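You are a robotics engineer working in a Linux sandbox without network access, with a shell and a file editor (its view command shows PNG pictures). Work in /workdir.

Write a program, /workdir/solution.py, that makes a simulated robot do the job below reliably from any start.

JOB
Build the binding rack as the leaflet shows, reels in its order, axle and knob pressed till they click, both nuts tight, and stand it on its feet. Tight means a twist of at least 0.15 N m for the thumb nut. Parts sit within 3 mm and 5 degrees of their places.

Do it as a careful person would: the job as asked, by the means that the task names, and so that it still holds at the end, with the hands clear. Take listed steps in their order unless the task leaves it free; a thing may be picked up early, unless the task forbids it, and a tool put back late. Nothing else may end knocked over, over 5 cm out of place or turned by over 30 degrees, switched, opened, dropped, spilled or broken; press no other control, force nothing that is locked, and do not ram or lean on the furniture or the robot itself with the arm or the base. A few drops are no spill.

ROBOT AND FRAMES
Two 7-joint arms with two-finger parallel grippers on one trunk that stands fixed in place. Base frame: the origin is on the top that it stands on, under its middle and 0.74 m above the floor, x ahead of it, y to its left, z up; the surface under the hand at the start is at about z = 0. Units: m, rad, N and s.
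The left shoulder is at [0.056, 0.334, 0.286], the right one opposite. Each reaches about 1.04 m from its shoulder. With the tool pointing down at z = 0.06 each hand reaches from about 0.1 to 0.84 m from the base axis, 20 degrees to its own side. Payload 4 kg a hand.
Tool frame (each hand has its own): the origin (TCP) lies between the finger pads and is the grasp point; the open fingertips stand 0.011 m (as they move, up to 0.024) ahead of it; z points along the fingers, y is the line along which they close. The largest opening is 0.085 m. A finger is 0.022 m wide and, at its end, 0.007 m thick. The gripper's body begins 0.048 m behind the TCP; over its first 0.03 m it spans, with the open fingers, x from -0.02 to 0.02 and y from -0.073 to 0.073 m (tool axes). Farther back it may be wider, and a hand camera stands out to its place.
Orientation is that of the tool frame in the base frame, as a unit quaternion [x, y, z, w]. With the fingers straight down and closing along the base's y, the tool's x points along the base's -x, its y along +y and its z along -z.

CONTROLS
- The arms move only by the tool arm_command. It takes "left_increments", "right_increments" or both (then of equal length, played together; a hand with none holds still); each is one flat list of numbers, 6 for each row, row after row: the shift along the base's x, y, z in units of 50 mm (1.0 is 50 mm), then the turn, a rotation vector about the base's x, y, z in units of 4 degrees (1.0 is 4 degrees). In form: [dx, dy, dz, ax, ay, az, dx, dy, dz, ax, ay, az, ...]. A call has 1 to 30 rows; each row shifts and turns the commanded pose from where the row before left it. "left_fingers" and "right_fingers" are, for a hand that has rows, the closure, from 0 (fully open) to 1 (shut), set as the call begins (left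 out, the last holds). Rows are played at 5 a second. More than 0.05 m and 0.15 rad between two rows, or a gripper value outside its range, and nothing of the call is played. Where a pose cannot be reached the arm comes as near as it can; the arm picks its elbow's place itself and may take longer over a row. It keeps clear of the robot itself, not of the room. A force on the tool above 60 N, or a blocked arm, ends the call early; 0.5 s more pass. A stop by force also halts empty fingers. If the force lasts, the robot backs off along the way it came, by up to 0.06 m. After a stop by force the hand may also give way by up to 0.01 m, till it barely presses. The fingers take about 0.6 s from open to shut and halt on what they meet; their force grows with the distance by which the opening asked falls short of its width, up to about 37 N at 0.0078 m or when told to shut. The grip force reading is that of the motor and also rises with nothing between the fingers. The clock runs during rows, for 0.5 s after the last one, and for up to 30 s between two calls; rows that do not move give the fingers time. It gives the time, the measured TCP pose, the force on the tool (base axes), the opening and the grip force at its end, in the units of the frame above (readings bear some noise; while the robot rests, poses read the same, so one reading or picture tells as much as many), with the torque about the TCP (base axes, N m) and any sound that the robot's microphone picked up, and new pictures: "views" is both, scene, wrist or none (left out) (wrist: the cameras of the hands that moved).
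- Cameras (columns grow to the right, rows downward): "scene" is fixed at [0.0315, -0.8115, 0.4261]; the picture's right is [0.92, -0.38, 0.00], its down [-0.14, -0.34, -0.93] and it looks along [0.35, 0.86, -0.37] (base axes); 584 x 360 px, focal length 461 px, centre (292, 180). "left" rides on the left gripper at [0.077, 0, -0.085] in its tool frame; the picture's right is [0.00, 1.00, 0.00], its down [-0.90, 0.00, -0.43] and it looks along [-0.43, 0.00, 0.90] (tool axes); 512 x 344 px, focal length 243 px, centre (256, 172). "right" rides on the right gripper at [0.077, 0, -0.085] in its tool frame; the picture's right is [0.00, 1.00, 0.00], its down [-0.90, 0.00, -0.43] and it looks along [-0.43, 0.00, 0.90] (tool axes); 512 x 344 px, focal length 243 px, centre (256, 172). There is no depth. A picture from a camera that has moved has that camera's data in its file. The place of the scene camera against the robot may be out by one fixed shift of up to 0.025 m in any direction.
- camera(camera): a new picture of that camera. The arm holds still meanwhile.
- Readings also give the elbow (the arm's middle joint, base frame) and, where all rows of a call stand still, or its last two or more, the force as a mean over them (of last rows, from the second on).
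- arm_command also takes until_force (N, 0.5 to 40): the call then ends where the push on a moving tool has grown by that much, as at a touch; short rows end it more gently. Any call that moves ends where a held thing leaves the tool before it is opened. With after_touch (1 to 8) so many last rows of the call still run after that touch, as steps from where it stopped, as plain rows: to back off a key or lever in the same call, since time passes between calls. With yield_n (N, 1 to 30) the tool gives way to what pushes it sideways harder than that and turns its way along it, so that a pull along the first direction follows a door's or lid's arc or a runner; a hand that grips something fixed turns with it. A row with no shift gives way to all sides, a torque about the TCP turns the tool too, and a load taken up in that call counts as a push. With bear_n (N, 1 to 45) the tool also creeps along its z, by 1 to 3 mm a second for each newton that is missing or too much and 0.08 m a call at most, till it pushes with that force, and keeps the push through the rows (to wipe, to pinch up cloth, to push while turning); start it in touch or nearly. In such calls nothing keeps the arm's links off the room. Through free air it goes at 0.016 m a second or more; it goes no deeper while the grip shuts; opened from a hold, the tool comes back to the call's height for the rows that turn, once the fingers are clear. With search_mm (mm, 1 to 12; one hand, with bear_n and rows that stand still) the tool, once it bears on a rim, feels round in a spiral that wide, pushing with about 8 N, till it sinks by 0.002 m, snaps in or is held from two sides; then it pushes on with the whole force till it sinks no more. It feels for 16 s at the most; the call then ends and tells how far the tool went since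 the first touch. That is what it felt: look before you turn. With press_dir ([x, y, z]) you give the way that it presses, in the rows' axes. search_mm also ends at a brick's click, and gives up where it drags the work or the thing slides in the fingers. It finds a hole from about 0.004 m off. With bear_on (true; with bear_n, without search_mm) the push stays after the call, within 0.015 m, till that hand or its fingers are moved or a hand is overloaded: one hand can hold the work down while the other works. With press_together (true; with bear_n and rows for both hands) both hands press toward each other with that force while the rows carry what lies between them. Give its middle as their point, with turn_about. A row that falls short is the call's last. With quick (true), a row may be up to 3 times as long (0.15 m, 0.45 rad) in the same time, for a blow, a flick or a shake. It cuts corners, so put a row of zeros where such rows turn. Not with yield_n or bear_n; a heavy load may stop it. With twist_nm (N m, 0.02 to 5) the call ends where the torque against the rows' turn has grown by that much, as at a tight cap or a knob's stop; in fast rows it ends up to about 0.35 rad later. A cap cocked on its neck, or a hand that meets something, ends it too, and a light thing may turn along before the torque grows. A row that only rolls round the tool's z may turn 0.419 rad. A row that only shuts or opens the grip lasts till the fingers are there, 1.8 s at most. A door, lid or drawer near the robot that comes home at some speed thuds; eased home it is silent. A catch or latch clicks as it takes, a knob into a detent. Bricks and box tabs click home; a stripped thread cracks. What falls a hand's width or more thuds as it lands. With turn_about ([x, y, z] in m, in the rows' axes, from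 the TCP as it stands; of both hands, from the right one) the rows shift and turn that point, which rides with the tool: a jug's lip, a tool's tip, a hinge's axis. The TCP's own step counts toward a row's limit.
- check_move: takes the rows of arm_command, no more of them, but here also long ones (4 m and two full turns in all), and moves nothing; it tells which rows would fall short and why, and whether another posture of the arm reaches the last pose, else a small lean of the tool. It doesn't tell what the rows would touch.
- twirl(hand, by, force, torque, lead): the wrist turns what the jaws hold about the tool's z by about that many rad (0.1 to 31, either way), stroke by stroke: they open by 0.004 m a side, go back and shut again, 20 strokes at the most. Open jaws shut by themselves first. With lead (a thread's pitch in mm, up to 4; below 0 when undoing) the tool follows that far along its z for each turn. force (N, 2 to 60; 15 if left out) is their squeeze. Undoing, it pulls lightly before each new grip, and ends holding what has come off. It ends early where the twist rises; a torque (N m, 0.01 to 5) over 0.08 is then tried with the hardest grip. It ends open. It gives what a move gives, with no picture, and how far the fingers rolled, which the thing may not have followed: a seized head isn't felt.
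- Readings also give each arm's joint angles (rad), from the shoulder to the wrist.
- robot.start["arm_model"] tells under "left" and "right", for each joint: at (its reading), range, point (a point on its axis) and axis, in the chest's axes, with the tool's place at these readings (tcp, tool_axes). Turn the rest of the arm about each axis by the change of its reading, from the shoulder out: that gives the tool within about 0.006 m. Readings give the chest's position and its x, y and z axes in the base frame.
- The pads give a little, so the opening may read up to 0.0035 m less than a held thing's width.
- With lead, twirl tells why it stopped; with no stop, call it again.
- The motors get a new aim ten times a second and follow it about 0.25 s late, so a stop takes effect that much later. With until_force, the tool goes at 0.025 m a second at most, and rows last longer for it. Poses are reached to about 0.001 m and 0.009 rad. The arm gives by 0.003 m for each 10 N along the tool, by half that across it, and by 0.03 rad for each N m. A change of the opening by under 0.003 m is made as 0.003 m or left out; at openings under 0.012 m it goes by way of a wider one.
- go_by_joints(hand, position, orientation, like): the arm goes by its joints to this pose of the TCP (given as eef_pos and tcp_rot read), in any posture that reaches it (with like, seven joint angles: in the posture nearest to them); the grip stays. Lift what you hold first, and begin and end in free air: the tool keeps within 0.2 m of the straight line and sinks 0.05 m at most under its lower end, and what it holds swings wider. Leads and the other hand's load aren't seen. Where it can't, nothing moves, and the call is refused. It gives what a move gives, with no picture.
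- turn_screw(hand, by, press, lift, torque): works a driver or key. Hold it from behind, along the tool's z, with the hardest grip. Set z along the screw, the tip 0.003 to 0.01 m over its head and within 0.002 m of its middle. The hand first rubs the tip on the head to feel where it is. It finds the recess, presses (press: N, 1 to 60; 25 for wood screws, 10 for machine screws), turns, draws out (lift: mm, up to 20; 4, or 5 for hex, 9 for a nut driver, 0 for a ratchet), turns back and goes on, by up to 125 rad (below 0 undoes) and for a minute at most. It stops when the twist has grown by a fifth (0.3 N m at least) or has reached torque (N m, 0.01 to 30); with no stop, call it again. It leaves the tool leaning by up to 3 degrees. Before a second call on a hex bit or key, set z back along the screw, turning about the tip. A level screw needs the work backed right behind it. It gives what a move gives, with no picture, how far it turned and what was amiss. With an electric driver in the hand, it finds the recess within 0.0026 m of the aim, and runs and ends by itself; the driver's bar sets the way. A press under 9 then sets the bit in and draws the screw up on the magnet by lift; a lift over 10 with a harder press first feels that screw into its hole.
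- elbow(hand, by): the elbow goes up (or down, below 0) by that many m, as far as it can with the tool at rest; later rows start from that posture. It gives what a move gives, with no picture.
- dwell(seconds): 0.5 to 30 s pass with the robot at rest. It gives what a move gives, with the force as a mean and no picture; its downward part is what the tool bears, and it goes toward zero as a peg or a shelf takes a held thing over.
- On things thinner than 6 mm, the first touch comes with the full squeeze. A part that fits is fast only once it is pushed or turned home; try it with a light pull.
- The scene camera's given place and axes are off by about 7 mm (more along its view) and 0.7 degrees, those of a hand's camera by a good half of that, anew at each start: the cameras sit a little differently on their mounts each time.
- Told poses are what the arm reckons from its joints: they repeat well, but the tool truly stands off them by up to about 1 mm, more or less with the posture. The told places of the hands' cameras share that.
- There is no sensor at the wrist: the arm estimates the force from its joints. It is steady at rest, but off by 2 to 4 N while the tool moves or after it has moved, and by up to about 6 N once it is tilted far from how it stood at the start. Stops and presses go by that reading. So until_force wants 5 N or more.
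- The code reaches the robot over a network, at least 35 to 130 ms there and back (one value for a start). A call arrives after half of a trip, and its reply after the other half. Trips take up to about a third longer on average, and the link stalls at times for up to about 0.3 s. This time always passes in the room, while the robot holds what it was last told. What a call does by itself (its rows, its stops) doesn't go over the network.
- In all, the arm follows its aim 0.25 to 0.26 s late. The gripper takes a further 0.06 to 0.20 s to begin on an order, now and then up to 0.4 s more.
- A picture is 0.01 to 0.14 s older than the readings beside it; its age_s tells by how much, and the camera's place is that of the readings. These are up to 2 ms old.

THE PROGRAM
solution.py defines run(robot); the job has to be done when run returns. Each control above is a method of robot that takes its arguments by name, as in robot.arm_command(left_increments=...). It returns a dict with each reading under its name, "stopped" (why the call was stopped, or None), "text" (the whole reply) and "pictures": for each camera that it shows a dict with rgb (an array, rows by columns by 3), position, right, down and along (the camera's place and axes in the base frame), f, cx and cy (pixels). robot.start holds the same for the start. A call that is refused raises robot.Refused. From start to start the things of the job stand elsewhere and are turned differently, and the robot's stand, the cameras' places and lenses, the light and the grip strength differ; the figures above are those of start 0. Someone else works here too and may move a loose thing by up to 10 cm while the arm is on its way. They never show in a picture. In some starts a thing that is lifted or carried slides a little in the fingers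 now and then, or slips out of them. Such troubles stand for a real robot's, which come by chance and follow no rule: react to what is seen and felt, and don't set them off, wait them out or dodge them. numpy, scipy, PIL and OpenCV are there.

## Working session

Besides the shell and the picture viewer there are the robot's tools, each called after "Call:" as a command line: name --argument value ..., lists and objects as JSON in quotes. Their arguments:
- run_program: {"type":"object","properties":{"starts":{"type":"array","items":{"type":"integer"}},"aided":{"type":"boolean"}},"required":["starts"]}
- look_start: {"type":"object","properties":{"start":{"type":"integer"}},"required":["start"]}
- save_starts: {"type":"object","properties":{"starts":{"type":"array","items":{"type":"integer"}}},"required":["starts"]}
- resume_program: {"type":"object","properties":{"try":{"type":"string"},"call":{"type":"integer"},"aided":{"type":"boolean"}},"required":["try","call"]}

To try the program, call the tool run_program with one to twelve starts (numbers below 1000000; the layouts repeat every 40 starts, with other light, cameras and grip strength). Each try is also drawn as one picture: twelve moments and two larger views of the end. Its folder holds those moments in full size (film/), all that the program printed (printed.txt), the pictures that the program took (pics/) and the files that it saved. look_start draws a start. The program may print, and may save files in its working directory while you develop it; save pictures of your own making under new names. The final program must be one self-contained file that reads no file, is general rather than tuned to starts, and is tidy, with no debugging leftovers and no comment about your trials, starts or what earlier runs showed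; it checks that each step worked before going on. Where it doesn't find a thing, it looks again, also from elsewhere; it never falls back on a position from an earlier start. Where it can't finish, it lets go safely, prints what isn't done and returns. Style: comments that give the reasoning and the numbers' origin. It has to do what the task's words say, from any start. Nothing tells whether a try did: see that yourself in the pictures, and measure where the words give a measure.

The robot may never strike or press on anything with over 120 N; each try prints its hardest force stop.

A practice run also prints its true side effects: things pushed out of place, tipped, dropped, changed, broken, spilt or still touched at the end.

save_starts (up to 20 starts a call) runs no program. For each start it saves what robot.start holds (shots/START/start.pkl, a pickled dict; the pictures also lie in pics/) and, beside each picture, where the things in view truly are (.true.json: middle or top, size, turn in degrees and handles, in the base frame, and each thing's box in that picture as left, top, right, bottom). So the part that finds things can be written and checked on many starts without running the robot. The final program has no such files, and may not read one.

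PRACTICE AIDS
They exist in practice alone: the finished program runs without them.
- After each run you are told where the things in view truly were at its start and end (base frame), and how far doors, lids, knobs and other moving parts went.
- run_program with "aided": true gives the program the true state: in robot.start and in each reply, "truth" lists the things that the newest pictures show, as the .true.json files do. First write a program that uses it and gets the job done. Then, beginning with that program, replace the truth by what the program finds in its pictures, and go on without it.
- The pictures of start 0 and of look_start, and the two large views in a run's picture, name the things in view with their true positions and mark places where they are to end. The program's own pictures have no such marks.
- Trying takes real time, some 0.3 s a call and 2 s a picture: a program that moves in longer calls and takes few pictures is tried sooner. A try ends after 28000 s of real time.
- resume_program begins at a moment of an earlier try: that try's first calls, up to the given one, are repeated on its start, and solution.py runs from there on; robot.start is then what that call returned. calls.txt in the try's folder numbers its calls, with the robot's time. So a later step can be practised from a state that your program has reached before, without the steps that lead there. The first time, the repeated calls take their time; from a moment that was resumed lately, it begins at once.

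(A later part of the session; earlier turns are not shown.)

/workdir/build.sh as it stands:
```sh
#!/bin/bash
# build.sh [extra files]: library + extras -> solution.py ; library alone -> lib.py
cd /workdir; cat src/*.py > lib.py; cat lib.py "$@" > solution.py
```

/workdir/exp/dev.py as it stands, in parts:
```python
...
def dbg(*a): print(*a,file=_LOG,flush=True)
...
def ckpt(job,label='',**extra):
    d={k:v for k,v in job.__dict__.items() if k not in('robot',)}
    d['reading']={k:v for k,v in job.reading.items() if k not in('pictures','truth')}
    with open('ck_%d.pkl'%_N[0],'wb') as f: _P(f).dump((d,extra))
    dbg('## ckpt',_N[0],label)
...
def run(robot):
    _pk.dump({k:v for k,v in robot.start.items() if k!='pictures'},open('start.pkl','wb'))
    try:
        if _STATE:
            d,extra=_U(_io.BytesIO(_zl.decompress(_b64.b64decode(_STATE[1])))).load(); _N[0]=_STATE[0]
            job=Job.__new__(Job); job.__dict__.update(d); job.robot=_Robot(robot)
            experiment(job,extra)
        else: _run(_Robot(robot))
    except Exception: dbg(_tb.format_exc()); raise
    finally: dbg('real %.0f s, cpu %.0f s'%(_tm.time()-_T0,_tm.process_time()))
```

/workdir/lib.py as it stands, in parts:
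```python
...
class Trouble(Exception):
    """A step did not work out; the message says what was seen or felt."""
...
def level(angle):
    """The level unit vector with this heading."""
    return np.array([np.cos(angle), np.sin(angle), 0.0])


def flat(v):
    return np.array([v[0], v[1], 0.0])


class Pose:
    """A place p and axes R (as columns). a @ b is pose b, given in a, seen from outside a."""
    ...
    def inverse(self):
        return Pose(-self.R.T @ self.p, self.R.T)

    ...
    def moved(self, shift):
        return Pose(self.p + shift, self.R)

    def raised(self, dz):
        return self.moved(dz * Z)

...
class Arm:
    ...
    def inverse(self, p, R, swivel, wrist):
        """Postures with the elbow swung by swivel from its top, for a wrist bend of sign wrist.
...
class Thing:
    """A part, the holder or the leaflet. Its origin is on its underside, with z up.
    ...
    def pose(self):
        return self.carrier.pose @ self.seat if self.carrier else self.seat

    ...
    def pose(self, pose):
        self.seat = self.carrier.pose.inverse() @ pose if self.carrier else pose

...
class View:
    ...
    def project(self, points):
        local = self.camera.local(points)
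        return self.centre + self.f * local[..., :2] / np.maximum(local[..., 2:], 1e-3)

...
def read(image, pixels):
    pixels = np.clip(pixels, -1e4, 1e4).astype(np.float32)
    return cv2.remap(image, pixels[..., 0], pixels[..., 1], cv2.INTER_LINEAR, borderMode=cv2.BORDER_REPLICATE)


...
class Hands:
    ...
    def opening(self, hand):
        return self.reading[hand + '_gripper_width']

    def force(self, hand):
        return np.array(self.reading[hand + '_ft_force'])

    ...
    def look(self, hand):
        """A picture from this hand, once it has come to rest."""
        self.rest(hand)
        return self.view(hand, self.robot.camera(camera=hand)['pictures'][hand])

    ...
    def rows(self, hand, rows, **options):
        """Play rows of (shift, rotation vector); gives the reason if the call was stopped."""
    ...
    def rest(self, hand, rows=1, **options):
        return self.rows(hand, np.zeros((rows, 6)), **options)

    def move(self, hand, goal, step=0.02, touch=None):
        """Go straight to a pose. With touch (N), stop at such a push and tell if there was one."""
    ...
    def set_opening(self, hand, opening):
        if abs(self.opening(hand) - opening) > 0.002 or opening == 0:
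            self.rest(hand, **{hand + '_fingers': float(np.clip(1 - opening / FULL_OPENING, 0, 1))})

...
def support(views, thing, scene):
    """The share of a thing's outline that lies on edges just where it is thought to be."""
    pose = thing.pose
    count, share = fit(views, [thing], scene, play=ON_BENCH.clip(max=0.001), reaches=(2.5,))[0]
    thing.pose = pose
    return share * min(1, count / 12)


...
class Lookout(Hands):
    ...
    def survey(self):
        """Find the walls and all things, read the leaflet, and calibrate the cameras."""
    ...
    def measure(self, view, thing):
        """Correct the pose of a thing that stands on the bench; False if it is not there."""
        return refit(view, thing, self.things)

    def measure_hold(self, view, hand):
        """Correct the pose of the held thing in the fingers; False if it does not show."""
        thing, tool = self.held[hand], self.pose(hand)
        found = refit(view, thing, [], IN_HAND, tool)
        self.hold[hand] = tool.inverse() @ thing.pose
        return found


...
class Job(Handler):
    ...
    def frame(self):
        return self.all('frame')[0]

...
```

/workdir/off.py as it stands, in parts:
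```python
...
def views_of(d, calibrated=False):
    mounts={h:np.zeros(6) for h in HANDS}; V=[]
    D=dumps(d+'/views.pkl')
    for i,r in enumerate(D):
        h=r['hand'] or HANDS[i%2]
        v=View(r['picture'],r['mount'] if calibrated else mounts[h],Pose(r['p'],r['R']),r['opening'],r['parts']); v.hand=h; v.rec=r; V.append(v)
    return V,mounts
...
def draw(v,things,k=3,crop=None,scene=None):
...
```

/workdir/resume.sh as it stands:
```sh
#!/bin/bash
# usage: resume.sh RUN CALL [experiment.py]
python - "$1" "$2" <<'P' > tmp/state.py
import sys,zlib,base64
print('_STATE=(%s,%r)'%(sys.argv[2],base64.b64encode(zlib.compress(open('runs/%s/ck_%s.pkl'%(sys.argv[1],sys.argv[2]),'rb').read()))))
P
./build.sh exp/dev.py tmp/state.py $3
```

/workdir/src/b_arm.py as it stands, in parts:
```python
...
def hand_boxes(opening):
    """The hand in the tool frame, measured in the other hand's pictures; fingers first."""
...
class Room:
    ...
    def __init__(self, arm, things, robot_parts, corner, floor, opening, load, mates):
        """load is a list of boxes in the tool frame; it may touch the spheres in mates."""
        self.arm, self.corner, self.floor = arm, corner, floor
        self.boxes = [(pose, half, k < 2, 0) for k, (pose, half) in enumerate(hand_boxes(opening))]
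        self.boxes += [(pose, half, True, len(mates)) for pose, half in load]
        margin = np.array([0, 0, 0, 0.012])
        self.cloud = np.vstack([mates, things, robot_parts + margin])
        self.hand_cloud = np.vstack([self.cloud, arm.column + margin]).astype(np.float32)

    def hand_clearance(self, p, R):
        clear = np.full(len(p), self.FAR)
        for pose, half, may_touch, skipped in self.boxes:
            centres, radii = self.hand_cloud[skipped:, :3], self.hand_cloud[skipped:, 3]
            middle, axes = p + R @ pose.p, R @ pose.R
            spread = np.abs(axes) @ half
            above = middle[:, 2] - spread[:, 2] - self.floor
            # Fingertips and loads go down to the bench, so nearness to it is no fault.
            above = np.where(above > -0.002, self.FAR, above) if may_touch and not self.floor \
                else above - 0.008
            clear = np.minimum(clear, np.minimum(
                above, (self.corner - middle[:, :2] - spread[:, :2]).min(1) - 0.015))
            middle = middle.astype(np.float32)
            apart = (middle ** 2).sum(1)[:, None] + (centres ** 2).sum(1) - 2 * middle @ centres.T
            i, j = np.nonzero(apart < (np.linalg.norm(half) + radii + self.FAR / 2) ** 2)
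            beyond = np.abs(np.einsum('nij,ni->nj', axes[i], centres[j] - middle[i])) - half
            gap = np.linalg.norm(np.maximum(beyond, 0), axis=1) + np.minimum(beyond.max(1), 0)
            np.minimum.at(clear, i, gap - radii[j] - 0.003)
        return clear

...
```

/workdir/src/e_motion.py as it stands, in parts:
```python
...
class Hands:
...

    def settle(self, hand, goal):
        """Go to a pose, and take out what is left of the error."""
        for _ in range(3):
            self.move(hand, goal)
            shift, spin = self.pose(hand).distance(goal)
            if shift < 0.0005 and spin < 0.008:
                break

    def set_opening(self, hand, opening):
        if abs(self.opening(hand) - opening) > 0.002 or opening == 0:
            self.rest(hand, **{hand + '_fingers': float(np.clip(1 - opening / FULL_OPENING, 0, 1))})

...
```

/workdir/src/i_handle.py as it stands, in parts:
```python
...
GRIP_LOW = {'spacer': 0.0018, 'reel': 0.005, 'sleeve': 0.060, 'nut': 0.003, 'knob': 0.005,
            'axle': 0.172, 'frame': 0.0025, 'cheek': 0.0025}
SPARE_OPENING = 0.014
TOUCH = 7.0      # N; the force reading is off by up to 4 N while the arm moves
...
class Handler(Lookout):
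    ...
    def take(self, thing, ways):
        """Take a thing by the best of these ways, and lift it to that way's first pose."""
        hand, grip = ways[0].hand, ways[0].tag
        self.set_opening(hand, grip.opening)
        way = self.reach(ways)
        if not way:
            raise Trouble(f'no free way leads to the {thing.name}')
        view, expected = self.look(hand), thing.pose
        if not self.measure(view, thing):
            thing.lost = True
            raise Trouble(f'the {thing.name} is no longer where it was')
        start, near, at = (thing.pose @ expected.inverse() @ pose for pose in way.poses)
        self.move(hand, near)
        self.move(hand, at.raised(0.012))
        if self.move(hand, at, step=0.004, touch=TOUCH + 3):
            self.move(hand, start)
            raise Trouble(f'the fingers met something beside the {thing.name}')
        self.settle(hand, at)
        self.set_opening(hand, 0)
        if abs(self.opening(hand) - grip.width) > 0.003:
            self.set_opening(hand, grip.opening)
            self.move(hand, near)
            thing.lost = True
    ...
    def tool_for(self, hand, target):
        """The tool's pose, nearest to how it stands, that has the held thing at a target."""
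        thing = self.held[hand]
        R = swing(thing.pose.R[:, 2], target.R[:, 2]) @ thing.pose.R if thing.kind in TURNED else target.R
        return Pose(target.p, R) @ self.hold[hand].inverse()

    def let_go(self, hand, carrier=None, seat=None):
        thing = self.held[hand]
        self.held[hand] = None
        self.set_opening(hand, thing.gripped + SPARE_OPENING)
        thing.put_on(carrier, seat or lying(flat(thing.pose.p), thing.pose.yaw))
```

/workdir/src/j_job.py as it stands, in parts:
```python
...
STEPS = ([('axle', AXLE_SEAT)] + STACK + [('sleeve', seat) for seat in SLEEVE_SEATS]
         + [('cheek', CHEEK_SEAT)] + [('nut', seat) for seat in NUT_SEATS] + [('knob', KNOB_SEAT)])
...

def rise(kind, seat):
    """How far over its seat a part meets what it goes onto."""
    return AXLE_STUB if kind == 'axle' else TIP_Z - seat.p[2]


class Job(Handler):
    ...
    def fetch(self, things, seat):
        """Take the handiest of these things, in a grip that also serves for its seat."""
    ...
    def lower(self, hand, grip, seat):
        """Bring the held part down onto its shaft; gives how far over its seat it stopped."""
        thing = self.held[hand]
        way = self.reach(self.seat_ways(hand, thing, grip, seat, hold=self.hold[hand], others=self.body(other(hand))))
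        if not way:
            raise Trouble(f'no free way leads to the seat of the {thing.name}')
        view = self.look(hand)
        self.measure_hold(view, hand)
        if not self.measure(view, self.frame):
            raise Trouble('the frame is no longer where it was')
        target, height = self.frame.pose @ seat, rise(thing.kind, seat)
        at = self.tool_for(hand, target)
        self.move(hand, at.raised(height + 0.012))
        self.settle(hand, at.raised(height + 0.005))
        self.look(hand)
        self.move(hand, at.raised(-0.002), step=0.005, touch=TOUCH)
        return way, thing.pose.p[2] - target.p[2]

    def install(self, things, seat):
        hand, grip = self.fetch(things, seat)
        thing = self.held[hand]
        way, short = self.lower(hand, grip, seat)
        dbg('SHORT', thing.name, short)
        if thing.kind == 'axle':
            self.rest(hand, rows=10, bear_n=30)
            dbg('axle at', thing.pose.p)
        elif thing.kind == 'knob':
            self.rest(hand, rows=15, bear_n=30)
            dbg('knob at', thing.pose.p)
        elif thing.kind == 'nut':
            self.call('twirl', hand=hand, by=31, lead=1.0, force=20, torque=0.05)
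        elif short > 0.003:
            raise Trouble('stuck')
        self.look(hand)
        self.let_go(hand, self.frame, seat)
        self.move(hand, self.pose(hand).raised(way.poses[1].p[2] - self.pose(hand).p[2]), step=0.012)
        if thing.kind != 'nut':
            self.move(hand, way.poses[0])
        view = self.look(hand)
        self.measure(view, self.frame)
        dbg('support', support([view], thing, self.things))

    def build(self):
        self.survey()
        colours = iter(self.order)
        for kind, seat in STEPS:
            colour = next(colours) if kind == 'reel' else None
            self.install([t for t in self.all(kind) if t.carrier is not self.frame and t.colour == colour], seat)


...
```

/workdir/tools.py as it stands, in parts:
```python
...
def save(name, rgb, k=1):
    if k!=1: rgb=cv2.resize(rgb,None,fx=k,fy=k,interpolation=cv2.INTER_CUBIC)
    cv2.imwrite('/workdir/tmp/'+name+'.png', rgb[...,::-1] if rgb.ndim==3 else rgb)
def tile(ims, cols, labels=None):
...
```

```bash
cd /workdir && grep -v arm_c runs/013_start0/dev.txt | cut -c1-200 | awk 'NR<5 || /PROBE/ || /hold/ || /real/'
```

```text
    measure_hold v43 axle True 35/0.91 35/0.91 35/0.94 moved [0.8 0.7 0.2] turn [ 0.3 -0.3  0. ] est-true [ 0.  -1.1  0.7] tilt 0
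    measure v43 frame True 102/0.98 102/0.98 102/0.98 moved [-0.2  0.1 -0. ] turn [ 0. -0.  0.] est-true [1.  0.8 0. ] tilt 0 dyaw -0.2
PROBE (0, 0) hover [-0.4841  0.4381 19.4781] end [-0.2841  0.1381  4.1781] [ 0.3 -0.1 -1.1] []
    measure_hold v50 axle True 35/0.97 35/0.97 35/0.91 moved [0.  0.  0.1] turn [-0. -0. -0.] est-true [-0.4 -0.7  0.5] tilt 0
PROBE (1, 0) hover [ 1.3583 -0.2861 19.3438] end [1.0122 0.0219 4.3429] [ 0.8  0.8 -0.1] []
    measure_hold v57 axle True 35/0.94 35/0.97 35/0.91 moved [-0.  -0.2 -0. ] turn [-0.1  0.  -0. ] est-true [-0.2 -0.7  1. ] tilt 0
PROBE (-1, 0) hover [-0.9933 -0.327  18.7954] end [-1.0394 -0.2189  3.9939] [-0.3  0.8 -0.1] []
    measure_hold v64 axle True 35/0.91 35/0.94 35/0.94 moved [0.3 0.5 0.1] turn [ 0.2 -0.1  0. ] est-true [-0.  -0.2  0.7] tilt 0
PROBE (2, 0) hover [ 2.2984  0.3749 18.6079] end [ 1.8064  0.8907 15.0075] [1.2 0.7 1.3] []
    measure_hold v71 axle True 35/1.00 35/1.00 35/1.00 moved [-0.1  0.1  0. ] turn [0. 0. 0.] est-true [-0.1 -0.1  0.7] tilt 0
PROBE (-2, 0) hover [-2.4126  1.0987 18.7366] end [-2.3585  0.1066 14.8365] [0.2 2.1 1.6] []
    measure_hold v78 axle True 35/0.91 35/0.89 35/0.89 moved [0.1 0.1 0. ] turn [-0. -0. -0.] est-true [ 0.1 -1.1  0.7] tilt 0
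PROBE (3, 0) hover [ 2.7653  0.0249 18.6674] end [ 2.3734  0.7405 15.0681] [0.  1.2 0.2] []
    measure_hold v85 axle True 35/1.00 35/1.00 35/1.00 moved [0.2 0.1 0.1] turn [ 0.  -0.1 -0. ] est-true [ 0.4 -0.1  1.2] tilt 0
PROBE (-3, 0) hover [-3.2628 -0.2937 19.1427] end [-3.4468  0.4675 14.8481] [-1.1  1.8  0.8] []
    measure_hold v92 axle True 35/0.91 35/0.91 35/0.91 moved [0.1 0.2 0.1] turn [ 0.1 -0.   0. ] est-true [-0.4 -0.2  0.9] tilt 0
PROBE (0, 1) hover [ 0.3265  0.7681 18.7539] end [-0.1117  1.2213  3.7597] [-0.5  0.4  0.1] []
    measure_hold v99 axle True 35/0.91 35/0.91 35/0.91 moved [-0.  -0.1  0. ] turn [-0.1  0.  -0. ] est-true [ 0.3 -0.5  0.6] tilt 0
PROBE (0, -1) hover [-0.351   0.4793 19.5774] end [-0.251   0.1793  3.8774] [-0.6  0.4  0.3] []
    measure_hold v106 axle True 35/0.97 35/0.97 35/0.97 moved [-0.3 -0.3 -0.1] turn [-0.2  0.1  0. ] est-true [ 0.3 -0.6  0.7] tilt 0
PROBE (0, 2) hover [ 0.409  2.075 19.075] end [-0.744   2.1392 14.9712] [-0.7 -0.1  1.3] []
    measure_hold v113 axle True 35/0.97 35/0.97 35/0.97 moved [ 0.2  0.2 -0. ] turn [ 0.1 -0.1 -0. ] est-true [ 0.3 -0.6  1.1] tilt 0
PROBE (0, -2) hover [-0.3118 -1.5216 18.4603] end [-0.7118 -2.2216  3.7603] [-0.7  1.5 -0.2] []
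    measure_hold v120 axle True 35/0.97 35/0.97 35/0.97 moved [0.1 0.3 0. ] turn [ 0.1 -0.1  0. ] est-true [ 0.  -0.5  0.6] tilt 1
PROBE (0, 3) hover [ 0.2793  2.8098 19.0646] end [-0.6736  3.074  14.9595] [-0.5  0.8  0.8] []
    measure_hold v127 axle True 35/0.97 35/0.97 35/0.97 moved [0.1 0.4 0. ] turn [ 0.2 -0.   0. ] est-true [0.3 0.3 0.6] tilt 1
PROBE (0, -3) hover [ 0.298  -3.2937 19.6037] end [-0.4549 -3.4296 14.6984] [0.5 1.4 1.4] []
real 210 s, cpu 1 s
```

```bash
cd /workdir && cat > exp/e22.py <<'E'
def experiment(job,extra):
    hand=extra['hand']; thing=job.held[hand]
    R=job.pose(hand).R
    def foot_to(p,**k): return job.move(hand,Pose(job.pose(hand).p+p-thing.pose.p,job.pose(hand).R),**k)
    def show(l): dbg('SHOW',l,(thing.pose.p-job.frame.pose.p)*1000,job.force(hand),job.opening(hand),job.heard); job.heard.clear()
    foot_to(job.frame.pose.p+0.025*Z-0.02*flat(R[:,0]))
    view=job.look(hand); job.measure_hold(view,hand); job.measure(view,job.frame)
    foot_to(job.frame.pose.p+0.019*Z); job.rest(hand)
    job.rows(hand,[[0,0,-0.003,0,0,0]]*8,until_force=7); show('touch')
    for k in range(14):
        job.rows(hand,[[0,0,-0.0015,0,0,0],[0]*6]); show(k)
    job.look(hand)
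    job.rows(hand,[[0,0,0.002,0,0,0]]*5); show('up')
    job.held[hand]=None
    job.set_opening(hand,0.016); show('open')
    job.rows(hand,[[0,0,-0.004,0,0,0]]*20,until_force=7); dbg('PALM',job.pose(hand).p)
    job.look(hand)
    job.rest(hand,10,bear_n=40); dbg('BEAR',job.pose(hand).p,job.force(hand))
    job.rest(hand,3); dbg('REST',job.pose(hand).p,job.force(hand))
    for k in range(4):
        job.rows(hand,[[0,0,0.005,0,0,0],[0]*6]); dbg('UP5',job.pose(hand).p,job.force(hand))
    job.rows(hand,[[0,0,0.02,0,0,0]]*5); job.look(hand)
E
./resume.sh 012_start0 40 exp/e22.py
```

```text
(no output)
```

Call:
resume_program --try "012_start0" --call 40 --aided true

```text
start 0: the program ran to its end; ended at 141 s after 36 calls; force stops 0; side effects: none; picture: runs/014_start0/film.png
truly, at the start (base frame, m): rack frame middle [0.291, 0.066, 0.107], turned 92.0 degrees; spacer ring middle [0.42, -0.174, 0.005], turned 16.0 degrees; binding reel middle [0.168, -0.228, 0.015], turned 67.0 degrees; spacer ring middle [0.197, -0.053, 0.005], turned 90.0 degrees; binding reel middle [0.371, -0.259, 0.015], turned -16.0 degrees; spacer ring middle [0.431, -0.421, 0.005], turned 173.0 degrees; binding reel middle [0.155, -0.135, 0.015], turned 23.0 degrees; spacer ring middle [0.408, 0.02, 0.005], turned -145.0 degrees; binding reel middle [0.374, -0.071, 0.015], turned 26.0 degrees; spacer ring middle [0.236, -0.292, 0.005], turned -77.0 degrees; rail sleeve middle [0.474, 0.337, 0.06], turned -89.0 degrees; rail sleeve middle [0.475, 0.287, 0.06], turned -89.0 degrees; rail sleeve middle [0.475, 0.237, 0.06], turned -89.0 degrees; rail sleeve middle [0.476, 0.187, 0.06], turned -89.0 degrees; end cheek middle [0.241, 0.253, 0.007], turned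 -74.0 degrees; reel axle middle [0.473, 0.39, 0.11], turned -89.0 degrees
truly, at the end (base frame, m): rack frame middle [0.292, 0.066, 0.107], turned 92.0 degrees; spacer ring middle [0.42, -0.174, 0.005], turned 16.0 degrees; binding reel middle [0.168, -0.228, 0.015], turned 67.0 degrees; spacer ring middle [0.197, -0.053, 0.005], turned 90.0 degrees; binding reel middle [0.371, -0.259, 0.015], turned -16.0 degrees; spacer ring middle [0.431, -0.421, 0.005], turned 173.0 degrees; binding reel middle [0.155, -0.135, 0.015], turned 23.0 degrees; spacer ring middle [0.408, 0.02, 0.005], turned -145.0 degrees; binding reel middle [0.374, -0.071, 0.015], turned 26.0 degrees; spacer ring middle [0.236, -0.292, 0.005], turned -77.0 degrees; rail sleeve middle [0.474, 0.338, 0.06], turned -89.0 degrees; rail sleeve middle [0.475, 0.288, 0.06], turned -89.0 degrees; rail sleeve middle [0.475, 0.238, 0.06], turned -89.0 degrees; rail sleeve middle [0.476, 0.188, 0.06], turned -89.0 degrees; end cheek middle [0.241, 0.253, 0.007], turned -74.0 degrees; reel axle middle [0.259, 0.065, 0.108], turned -148.0 degrees
```

```bash
cd /workdir && grep -E "SHOW|PALM|BEAR|REST|UP5|bear|Error" runs/014_start0/dev.txt | cut -c1-200
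```

```text
SHOW touch [-0.2443  0.4448  3.5322] [ 0.  -0.1  0.7] 0.0097 []
SHOW 0 [-0.0443  0.1448  3.5322] [-0.1 -0.1  2.8] 0.0097 []
SHOW 1 [-0.1905  0.053   3.5328] [-0.6  0.5  7.1] 0.0097 []
SHOW 2 [ 0.3019 -0.1634  3.5325] [-0.7  0.1  9.2] 0.0097 []
SHOW 3 [ 0.1557 -0.4552  3.4322] [-0.9  0.6 13.9] 0.0097 []
SHOW 4 [ 0.7019 -0.8634  3.4325] [-1.1  1.  16.1] 0.0097 []
SHOW 5 [ 1.5019 -1.6634  2.9325] [-1.3  1.2 20. ] 0.0097 []
SHOW 6 [ 1.3019 -2.0634  2.8325] [-1.5  1.2 21.9] 0.0097 []
SHOW 7 [ 0.8019 -1.5634  2.2325] [-1.3  2.6 23.3] 0.0097 ['snap']
SHOW 8 [ 0.741  -2.118   2.1297] [-2.   2.9 27.3] 0.0097 []
SHOW 9 [ 0.841  -2.218   0.8297] [-1.4  3.2 27.9] 0.0097 []
SHOW 10 [ 0.841  -2.218  -0.5703] [-1.3  3.2 28.2] 0.0097 []
SHOW 11 [ 0.541  -2.118  -1.9703] [-1.   3.3 28.2] 0.0097 []
SHOW 12 [ 0.641  -2.418  -3.7703] [-1.2  3.1 28.1] 0.0097 []
SHOW 13 [ 0.681  -3.0754 -4.3714] [-1.9  2.1 28. ] 0.0097 []
SHOW up [ 0.2161 -3.3266 -4.4711] [ 1.6 -0.7  6. ] 0.0097 []
SHOW open [ 0.2161 -3.3266 -4.4711] [0.9 0.2 0. ] 0.0156 []
PALM [0.2572 0.0651 0.1666]
  68 t133 arm_c l 10 {'bear_n': 40} [0.2585 0.0635 0.1659] F [-4.5  8.5 39.4] w 0.0156  
BEAR [0.2585 0.0635 0.1659] [-4.5  8.5 39.4]
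REST [0.2585 0.0634 0.1659] [-4.7  8.4 39.7]
UP5 [0.2585 0.0631 0.166 ] [-1.9  4.2 28.9]
UP5 [0.2582 0.0634 0.1662] [-1.   3.4 17.9]
UP5 [0.2578 0.0641 0.1664] [0.6 0.9 8.3]
UP5 [0.2572 0.0649 0.1687] [0.3 0.4 0.7]
```

```bash
cd /workdir && python - <<'E'
s=open('src/e_motion.py').read()
a=s.index("    def settle("); b=s.index("    def set_opening")
s=s[:a]+'''    def settle(self, hand, goal, point=(0, 0, 0)):
        """Go to a pose, and bring one point of the tool frame as near to its place as can be.

        The controller ignores changes of under about 1 mm, so each correction rides on a
        small hop.
        """
        self.move(hand, goal)
        for _ in range(3):
            self.rest(hand)
            error = goal.at(point) - self.pose(hand).at(point)
            if np.linalg.norm(error) < 0.0007:
                break
            self.rows(hand, [[*(error + 0.0015 * Z), 0, 0, 0], [0, 0, -0.0015, 0, 0, 0]])

    def press(self, hand):
        """Push down harder and harder, then ease off; tells whether there was a click.

        The arm is springy, so that a step of 2 mm adds about 5 N. Push fits take 45 N at most.
        """
        self.heard.clear()
        top, free, steps = self.pose(hand).p[2], self.force(hand)[2], 0
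        while not self.clicked() and self.force(hand)[2] - free < 50 and steps < 20:
            if self.rows(hand, [[0, 0, -0.002, 0, 0, 0], [0] * 6]):
                return self.clicked()
            steps += 1
        spring = self.pose(hand).p[2] - (top - 0.002 * steps)
        self.rows(hand, [[0, 0, spring / 4, 0, 0, 0]] * 4 + [[0] * 6])
        return self.clicked()

    def clicked(self):
        return any('snap' in sound or 'click' in sound for sound in self.heard)

'''+s[b:]
open('src/e_motion.py','w').write(s)
s=open('src/i_handle.py').read()
s=s.replace("'axle': 0.172","'axle': 0.143")
s=s.replace('''        view, expected = self.look(hand), thing.pose
        if not self.measure(view, thing):
            thing.lost = True
            raise Trouble(f'the {thing.name} is no longer where it was')
        start, near, at = (thing.pose @ expected.inverse() @ pose for pose in way.poses)
        self.move(hand, near)
        self.move(hand, at.raised(0.012))
''','''        expected = thing.pose
        for stage in (1, 2):
            if not self.measure(self.look(hand), thing):
                thing.lost = True
                raise Trouble(f'the {thing.name} is no longer where it was')
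            start, near, at = (thing.pose @ expected.inverse() @ pose for pose in way.poses)
            self.move(hand, near if stage == 1 else at.raised(0.012))
''')
open('src/i_handle.py','w').write(s)
s=open('src/j_job.py').read()
a=s.index("        target, height = self.frame.pose @ seat"); b=s.index("    def build")
s=s[:a]+'''        target, height = self.frame.pose @ seat, rise(thing.kind, seat)
        self.move(hand, self.tool_for(hand, target).raised(height + 0.012))
        for hop in HOPS:
            at = self.tool_for(hand, target.moved(hop))
            self.settle(hand, at.raised(height + 0.005), self.hold[hand].p)
            self.look(hand)
            self.move(hand, self.pose(hand).raised(-height - 0.007), step=0.005, touch=TOUCH)
            short = thing.pose.p[2] - target.p[2]
            dbg('SHORT', thing.name, hop, short, height)
            if short < height - 0.005 or thing.kind == 'nut':
                break
            self.move(hand, self.pose(hand).raised(0.006))
        return way, short

    def install(self, things, seat):
        hand, grip = self.fetch(things, seat)
        thing = self.held[hand]
        way, short = self.lower(hand, grip, seat)
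        if thing.kind == 'axle':
            dbg('press', self.press(hand))
        elif thing.kind in ('knob', 'nut'):
            ckpt(self, 'on tip', hand=hand, way=way, seat=seat)
            raise Trouble('stop')
        elif short > 0.003:
            raise Trouble('stuck')
        self.look(hand)
        self.let_go(hand, self.frame, seat)
        self.move(hand, self.pose(hand).raised(way.poses[1].p[2] - self.pose(hand).p[2]), step=0.012)
        if thing.kind != 'nut':
            self.move(hand, way.poses[0])
        view = self.look(hand)
        self.measure(view, self.frame)
        dbg('support', support([view], thing, self.things))

'''+s[b:]
s=s.replace("\n\ndef rise(","HOPS = [0 * Z] + [0.002 * level(a) for a in np.radians(np.arange(0, 360, 60))]\n\n\ndef rise(")
open('src/j_job.py','w').write(s)
E
./build.sh exp/dev.py
```

```text
(no output)
```

Call:
run_program --starts '[0]' --aided true

```text
start 0: the program crashed; ended at 236 s after 136 calls; force stops 0; side effects: none; picture: runs/015_start0/film.png
truly, at the start (base frame, m): rack frame middle [0.291, 0.066, 0.107], turned 92.0 degrees; spacer ring middle [0.42, -0.174, 0.005], turned 16.0 degrees; binding reel middle [0.168, -0.228, 0.015], turned 67.0 degrees; spacer ring middle [0.197, -0.053, 0.005], turned 90.0 degrees; binding reel middle [0.371, -0.259, 0.015], turned -16.0 degrees; spacer ring middle [0.431, -0.421, 0.005], turned 173.0 degrees; binding reel middle [0.155, -0.135, 0.015], turned 23.0 degrees; spacer ring middle [0.408, 0.02, 0.005], turned -145.0 degrees; binding reel middle [0.374, -0.071, 0.015], turned 26.0 degrees; spacer ring middle [0.236, -0.292, 0.005], turned -77.0 degrees; rail sleeve middle [0.474, 0.337, 0.06], turned -89.0 degrees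; rail sleeve middle [0.475, 0.287, 0.06], turned -89.0 degrees; rail sleeve middle [0.475, 0.237, 0.06], turned -89.0 degrees; rail sleeve middle [0.476, 0.187, 0.06], turned -89.0 degrees; end cheek middle [0.241, 0.253, 0.007], turned -74.0 degrees; reel axle middle [0.473, 0.39, 0.11], turned -89.0 degrees
truly, at the end (base frame, m): rack frame middle [0.292, 0.065, 0.107], turned 93.0 degrees; spacer ring middle [0.42, -0.174, 0.005], turned 16.0 degrees; binding reel middle [0.258, 0.062, 0.042], turned -50.0 degrees; binding reel middle [0.371, -0.259, 0.015], turned -16.0 degrees; spacer ring middle [0.431, -0.421, 0.005], turned 173.0 degrees; binding reel middle [0.155, -0.135, 0.015], turned 23.0 degrees; spacer ring middle [0.408, 0.02, 0.005], turned -145.0 degrees; binding reel middle [0.374, -0.071, 0.015], turned 26.0 degrees; spacer ring middle [0.236, -0.292, 0.005], turned -77.0 degrees; rail sleeve middle [0.474, 0.337, 0.06], turned -89.0 degrees; rail sleeve middle [0.475, 0.287, 0.06], turned -89.0 degrees; rail sleeve middle [0.475, 0.237, 0.06], turned -89.0 degrees; rail sleeve middle [0.476, 0.187, 0.06], turned -89.0 degrees; end cheek middle [0.241, 0.253, 0.007], turned -74.0 degrees; reel axle middle [0.259, 0.063, 0.108], turned -147.0 degrees; thumb nut middle [0.593, 0.274, 0.007], turned 90.0 degrees
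Traceback (most recent call last):
  File "solution.py", line 1646, in run
    else: _run(_Robot(robot))
          ~~~~^^^^^^^^^^^^^^^
  File "solution.py", line 1556, in run
    Job(robot).build()
    ~~~~~~~~~~~~~~~~^^
  File "solution.py", line 1552, in build
    self.install([t for t in self.all(kind) if t.carrier is not self.frame and t.colour == colour], seat)
    ~~~~~~~~~~~~^^^^^^^^^^^^^^^^^^^^^^^^^^^^^^^^^^^^^^^^^^^^^^^^^^^^^^^^^^^^^^^^^^^^^^^^^^^^^^^^^^^^^^^^^
  File "solution.py", line 1633, in g
    ckpt(self,name,a=a); return f(self,*a,**k)
                                ~^^^^^^^^^^^^^
  File "solution.py", line 1528, in install
    hand, grip = self.fetch(things, seat)
                 ~~~~~~~~~~^^^^^^^^^^^^^^
  File "solution.py", line 1498, in fetch
    raise Trouble(f'the {things[0].name} cannot be taken as its seat requires')
<run_path>.Trouble: the spacer cannot be taken as its seat requires
```

```bash
cd /workdir && grep -vE "arm_c|go_by|ckpt" runs/015_start0/dev.txt | cut -c1-170
```

```text
== take axle [0.4743 0.3897 0.004 ] left lean 0 side -59 cost 0.10
    measure v29 axle True 50/0.84 50/0.84 50/0.84 moved [-0.2  0.5  0. ] turn [-0.  0. -0.] est-true [1.1 0.2 0.5] tilt 0
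    measure v32 axle True 50/0.96 50/0.96 50/0.96 moved [ 0.5 -0.6 -0. ] turn [ 0.  0. -0.] est-true [ 1.6 -0.4  0.5] tilt 0
    measure_hold v43 axle True 35/1.00 35/1.00 35/1.00 moved [ 0.5  0.9 -0.2] turn [ 0.6 -0.3  0. ] est-true [-0.3 -0.4  0.1] tilt 0
    measure v43 frame True 89/0.99 89/0.99 89/0.99 moved [ 0.1  0.6 -0. ] turn [-0.   0.   0.1] est-true [1.  0.8 0. ] tilt 0 dyaw -0.2
SHORT axle [0. 0. 0.] 0.000859372233635696 0.012
press True
    measure v66 frame True 80/1.00 80/1.00 80/1.00 moved [ 1.1 -1.   0. ] turn [-0.  -0.   0.1] est-true [ 1.  -0.2  0. ] tilt 0 dyaw -0.1
support 0.82
== take spacer [ 0.1981 -0.0531 -0.    ] left lean 38 side -30 cost 0.36
    measure v71 spacer True 25/1.00 25/1.00 25/1.00 moved [-0.8  0.8 -0. ] turn [-0. -0.  0.] est-true [ 0.3  0.7 -0. ] tilt 0
    measure v74 spacer True 25/0.96 25/0.92 25/0.92 moved [-0.3  0.3 -0. ] turn [-0. -0. -0.] est-true [ 0.  1. -0.] tilt 0
    measure_hold v85 spacer True 17/0.94 17/0.41 17/0.47 moved [0.6 0.3 0.4] turn [-0.6  0.2 -0. ] est-true [0.4 1.  0.3] tilt 1
    measure v85 frame True 91/0.98 91/0.98 91/0.98 moved [0.  0.1 0. ] turn [ 0.  -0.   0.2] est-true [ 1. -0.  0.] tilt 0 dyaw 0.0
SHORT spacer [0. 0. 0.] 0.0005875743341502322 0.198
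    measure v99 frame True 91/0.95 91/0.95 91/0.95 moved [-0.  -0.1  0. ] turn [ 0.  -0.   0.4] est-true [1.  0.8 0. ] tilt 0 dyaw 0.4
support 1.0
== take red reel [ 0.1681 -0.2287  0.    ] left lean 38 side 0 cost 0.52
    measure v104 red reel True 50/1.00 50/1.00 50/1.00 moved [-0.3  0.9 -0. ] turn [-0. -0. -0.] est-true [-0.2  0.1  0. ] tilt 0
    measure v107 red reel True 50/0.88 50/0.88 50/0.88 moved [-0.4 -0.1 -0. ] turn [-0. -0. -0.] est-true [-0.6  0.1 -0. ] tilt 0
    measure_hold v120 red reel True 35/0.97 35/0.97 35/0.97 moved [1.6 1.8 0.2] turn [ 0.4 -0.3 -0. ] est-true [1.2 2.3 0.8] tilt 0
    measure v120 frame True 91/0.95 91/0.95 91/0.95 moved [-0.   0.1  0. ] turn [-0. -0. -0.] est-true [1.  0.9 0. ] tilt 0 dyaw 0.4
SHORT red reel [0. 0. 0.] 0.00045584280369687785 0.188
    measure v136 frame True 80/0.95 80/0.95 80/0.95 moved [-0.9 -0.8  0. ] turn [-0.  -0.   0.7] est-true [0.1 0.1 0. ] tilt 0 dyaw 0.1
support 0.8723404255319149
Traceback (most recent call last):
  File "solution.py", line 1646, in run
    else: _run(_Robot(robot))
          ~~~~^^^^^^^^^^^^^^^
  File "solution.py", line 1556, in run
    Job(robot).build()
    ~~~~~~~~~~~~~~~~^^
  File "solution.py", line 1552, in build
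    self.install([t for t in self.all(kind) if t.carrier is not self.frame and t.colour == colour], seat)
    ~~~~~~~~~~~~^^^^^^^^^^^^^^^^^^^^^^^^^^^^^^^^^^^^^^^^^^^^^^^^^^^^^^^^^^^^^^^^^^^^^^^^^^^^^^^^^^^^^^^^^
  File "solution.py", line 1633, in g
  File "solution.py", line 1528, in install
    hand, grip = self.fetch(things, seat)
                 ~~~~~~~~~~^^^^^^^^^^^^^^
  File "solution.py", line 1498, in fetch
    raise Trouble(f'the {things[0].name} cannot be taken as its seat requires')
<run_path>.Trouble: the spacer cannot be taken as its seat requires

real 242 s, cpu 9 s
```

```bash
cd /workdir && python - <<'E'
s=open('src/b_arm.py').read()
s=s.replace('''        """load is a list of boxes in the tool frame; it may touch the spheres in mates."""
        self.arm, self.corner, self.floor = arm, corner, floor
        self.boxes = [(pose, half, k < 2, 0) for k, (pose, half) in enumerate(hand_boxes(opening))]
        self.boxes += [(pose, half, True, len(mates)) for pose, half in load]
''','''        """load is a list of boxes in the tool frame. It and the fingers may come as near as
        they like to the bench and to the spheres in mates."""
        self.arm, self.corner, self.floor, self.mates = arm, corner, floor, len(mates)
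        self.boxes = [(pose, half, k < 2) for k, (pose, half) in enumerate(hand_boxes(opening))]
        self.boxes += [(pose, half, True) for pose, half in load]
''')
s=s.replace('''        for pose, half, may_touch, skipped in self.boxes:
            centres, radii = self.hand_cloud[skipped:, :3], self.hand_cloud[skipped:, 3]
''','''        for pose, half, may_touch in self.boxes:
            cloud = self.hand_cloud[self.mates * may_touch:]
            centres, radii = cloud[:, :3], cloud[:, 3]
''')
s=s.replace("            # Fingertips and loads go down to the bench, so nearness to it is no fault.\n","")
open('src/b_arm.py','w').write(s)
s=open('src/j_job.py').read()
s=s.replace('''        self.survey()
        colours = iter(self.order)
        for kind, seat in STEPS:
            colour = next(colours) if kind == 'reel' else None
''','''        for kind, seat in STEPS[len(self.frame.riders):]:
            colour = self.order[sum(t.kind == 'reel' for t in self.frame.riders)] if kind == 'reel' else None
''').replace("    Job(robot).build()","    job = Job(robot)\n    job.survey()\n    job.build()")
open('src/j_job.py','w').write(s)
s=open('exp/dev.py').read()
s=s.replace("    except Exception: dbg(_tb.format_exc()); raise","    except Exception: dbg(_tb.format_exc(limit=-3)); print('EXC',_tb.format_exc().splitlines()[-1])")
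open('exp/dev.py','w').write(s)
E
grep ckpt runs/015_start0/dev.txt | tail -2; ./resume.sh 015_start0 136
```

```text
## ckpt 136 install
    ckpt(self,name,a=a); return f(self,*a,**k)
```

Call:
resume_program --try "015_start0" --call 136 --aided true

```text
start 0: the program ran to its end; ended at 498 s after 201 calls; force stops 0; side effects: br spacer1 is still touched; picture: runs/016_start0/film.png
truly, at the start (base frame, m): rack frame middle [0.291, 0.066, 0.107], turned 92.0 degrees; spacer ring middle [0.42, -0.174, 0.005], turned 16.0 degrees; binding reel middle [0.168, -0.228, 0.015], turned 67.0 degrees; spacer ring middle [0.197, -0.053, 0.005], turned 90.0 degrees; binding reel middle [0.371, -0.259, 0.015], turned -16.0 degrees; spacer ring middle [0.431, -0.421, 0.005], turned 173.0 degrees; binding reel middle [0.155, -0.135, 0.015], turned 23.0 degrees; spacer ring middle [0.408, 0.02, 0.005], turned -145.0 degrees; binding reel middle [0.374, -0.071, 0.015], turned 26.0 degrees; spacer ring middle [0.236, -0.292, 0.005], turned -77.0 degrees; rail sleeve middle [0.474, 0.337, 0.06], turned -89.0 degrees; rail sleeve middle [0.475, 0.287, 0.06], turned -89.0 degrees; rail sleeve middle [0.475, 0.237, 0.06], turned -89.0 degrees; rail sleeve middle [0.476, 0.187, 0.06], turned -89.0 degrees; end cheek middle [0.241, 0.253, 0.007], turned -74.0 degrees; reel axle middle [0.473, 0.39, 0.11], turned -89.0 degrees
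truly, at the end (base frame, m): rack frame middle [0.292, 0.067, 0.107], turned 92.0 degrees; binding reel middle [0.259, 0.066, 0.042], turned -51.0 degrees; binding reel middle [0.26, 0.066, 0.082], turned 47.0 degrees; spacer ring middle [0.439, -0.391, 0.135], turned 173.0 degrees; binding reel middle [0.26, 0.066, 0.122], turned -81.0 degrees; spacer ring middle [0.408, 0.02, 0.005], turned -145.0 degrees; binding reel middle [0.374, -0.071, 0.015], turned 26.0 degrees; rail sleeve middle [0.474, 0.337, 0.06], turned -89.0 degrees; rail sleeve middle [0.475, 0.287, 0.06], turned -89.0 degrees; rail sleeve middle [0.475, 0.237, 0.06], turned -89.0 degrees; rail sleeve middle [0.476, 0.187, 0.06], turned -89.0 degrees; end cheek middle [0.241, 0.253, 0.007], turned -74.0 degrees; reel axle middle [0.26, 0.066, 0.108], turned -148.0 degrees; axle knob middle [0.398, -0.327, 0.01], turned -72.0 degrees; address label middle [0.445, -0.64, 0.075], turned -90.0 degrees; label feeder middle [0.471, -0.64, 0.038], turned -90.0 degrees
EXC <run_path>.Trouble: the left arm refused a move: it found no way there; nothing moved
```

```bash
cd /workdir && grep -E "take|hold|SHORT|support|False|heard|Trouble|real|on tip" runs/016_start0/dev.txt | cut -c1-150
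```

```text
== take spacer [ 0.4204 -0.1745  0.    ] left lean 38 side 150 cost 0.38
    measure_hold v155 spacer True 18/0.72 18/0.78 18/0.78 moved [-0.1 -0.5  0.3] turn [-0.8  1.2 -0. ] est-true [0.3 0.9 0.3] tilt 0
SHORT spacer [0. 0. 0.] 0.0004495829953251318 0.158
support 1.0
== take yellow reel [ 0.3716 -0.2597  0.    ] left lean 38 side 150 cost 0.30
    measure_hold v190 yellow reel True 34/0.76 34/0.74 34/0.79 moved [-1.2 -0.7  1.5] turn [-0.9  1.4  0. ] est-true [-0.9  0.3  1.7] tilt 0
SHORT yellow reel [0. 0. 0.] 0.14967327686743154 0.148
SHORT yellow reel [0.002 0.    0.   ] 0.14967059648270453 0.148
SHORT yellow reel [0.001  0.0017 0.    ] 0.1494970242290074 0.148
SHORT yellow reel [-0.001   0.0017  0.    ] 0.0015556756625245416 0.148
support 0.8723404255319149
== take spacer [ 0.2372 -0.292   0.    ] left lean 38 side 30 cost 0.46
    measure_hold v254 spacer True 17/0.82 17/0.82 17/0.82 moved [0.5 0.1 0.5] turn [-0.8  0.4 -0. ] est-true [-0.3  0.2  0.6] tilt 1
SHORT spacer [0. 0. 0.] 0.11704021860263165 0.118
SHORT spacer [0.002 0.    0.   ] 0.11813883709175811 0.118
SHORT spacer [0.001  0.0017 0.    ] 0.11726332499549645 0.118
SHORT spacer [-0.001   0.0017  0.    ] 0.0006945030002821345 0.118
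support 1.0
== take teal reel [ 0.1553 -0.1349  0.    ] left lean 38 side -15 cost 0.28
    measure_hold v308 teal reel True 35/0.91 35/0.91 35/0.91 moved [ 1.   1.1 -0.2] turn [ 0.3 -0.2 -0. ] est-true [1.7 1.4 0.5] tilt 0
SHORT teal reel [0. 0. 0.] -0.00028082851500360606 0.108
support 0.9361702127659575
== take spacer [ 0.432  -0.4219  0.    ] left lean 38 side 75 cost 0.57
    raise Trouble(f'the {hand} arm refused a move: {refusal}') from refusal
<run_path>.Trouble: the left arm refused a move: it found no way there; nothing moved
real 580 s, cpu 5 s
```

```bash
cd /workdir && tail -22 runs/016_start0/dev.txt | cut -c1-170 | head -14; cat > tmp/a1.py <<'E'
from off import *
ims=[]
V,m=views_of('runs/016_start0',True)
L=[v for v in V if v.rec['stack'][2]=='lower']
print([v.rec['n'] for v in L])
for v in L[2:10]:
    T=[Thing(k,Pose(p,R)) for k,n,p,R,l in v.rec['things']]
    ax=[t for t in T if t.kind=='axle'][0]; held=max([t for t in T if t.kind in('reel','spacer')],key=lambda t:t.pose.p[2])
    c=((v.project(held.pose.p)+0.5)*2).astype(int)
    im=draw(v,[ax,held],2)
    ims.append(im[100:560,300:720])
save('a',tile(ims,4))
E
./py tmp/a1.py
```

```text
    self.reading = getattr(self.robot, control)(**arguments)
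                   ~~~~~~~~~~~~~~~~~~~~~~~~~~~~^^^^^^^^^^^^^
           ~~~~~~~~~~~~^^
Refused: it found no way there; nothing moved

The above exception was the direct cause of the following exception:

Traceback (most recent call last):
  File "solution.py", line 945, in reach
    return next((way for way in ways[:6] if self.travel(way.hand, way.q)), None)
[155, 162, 190, 195, 206, 216, 222, 254, 261, 267, 273, 281, 308, 313]
```

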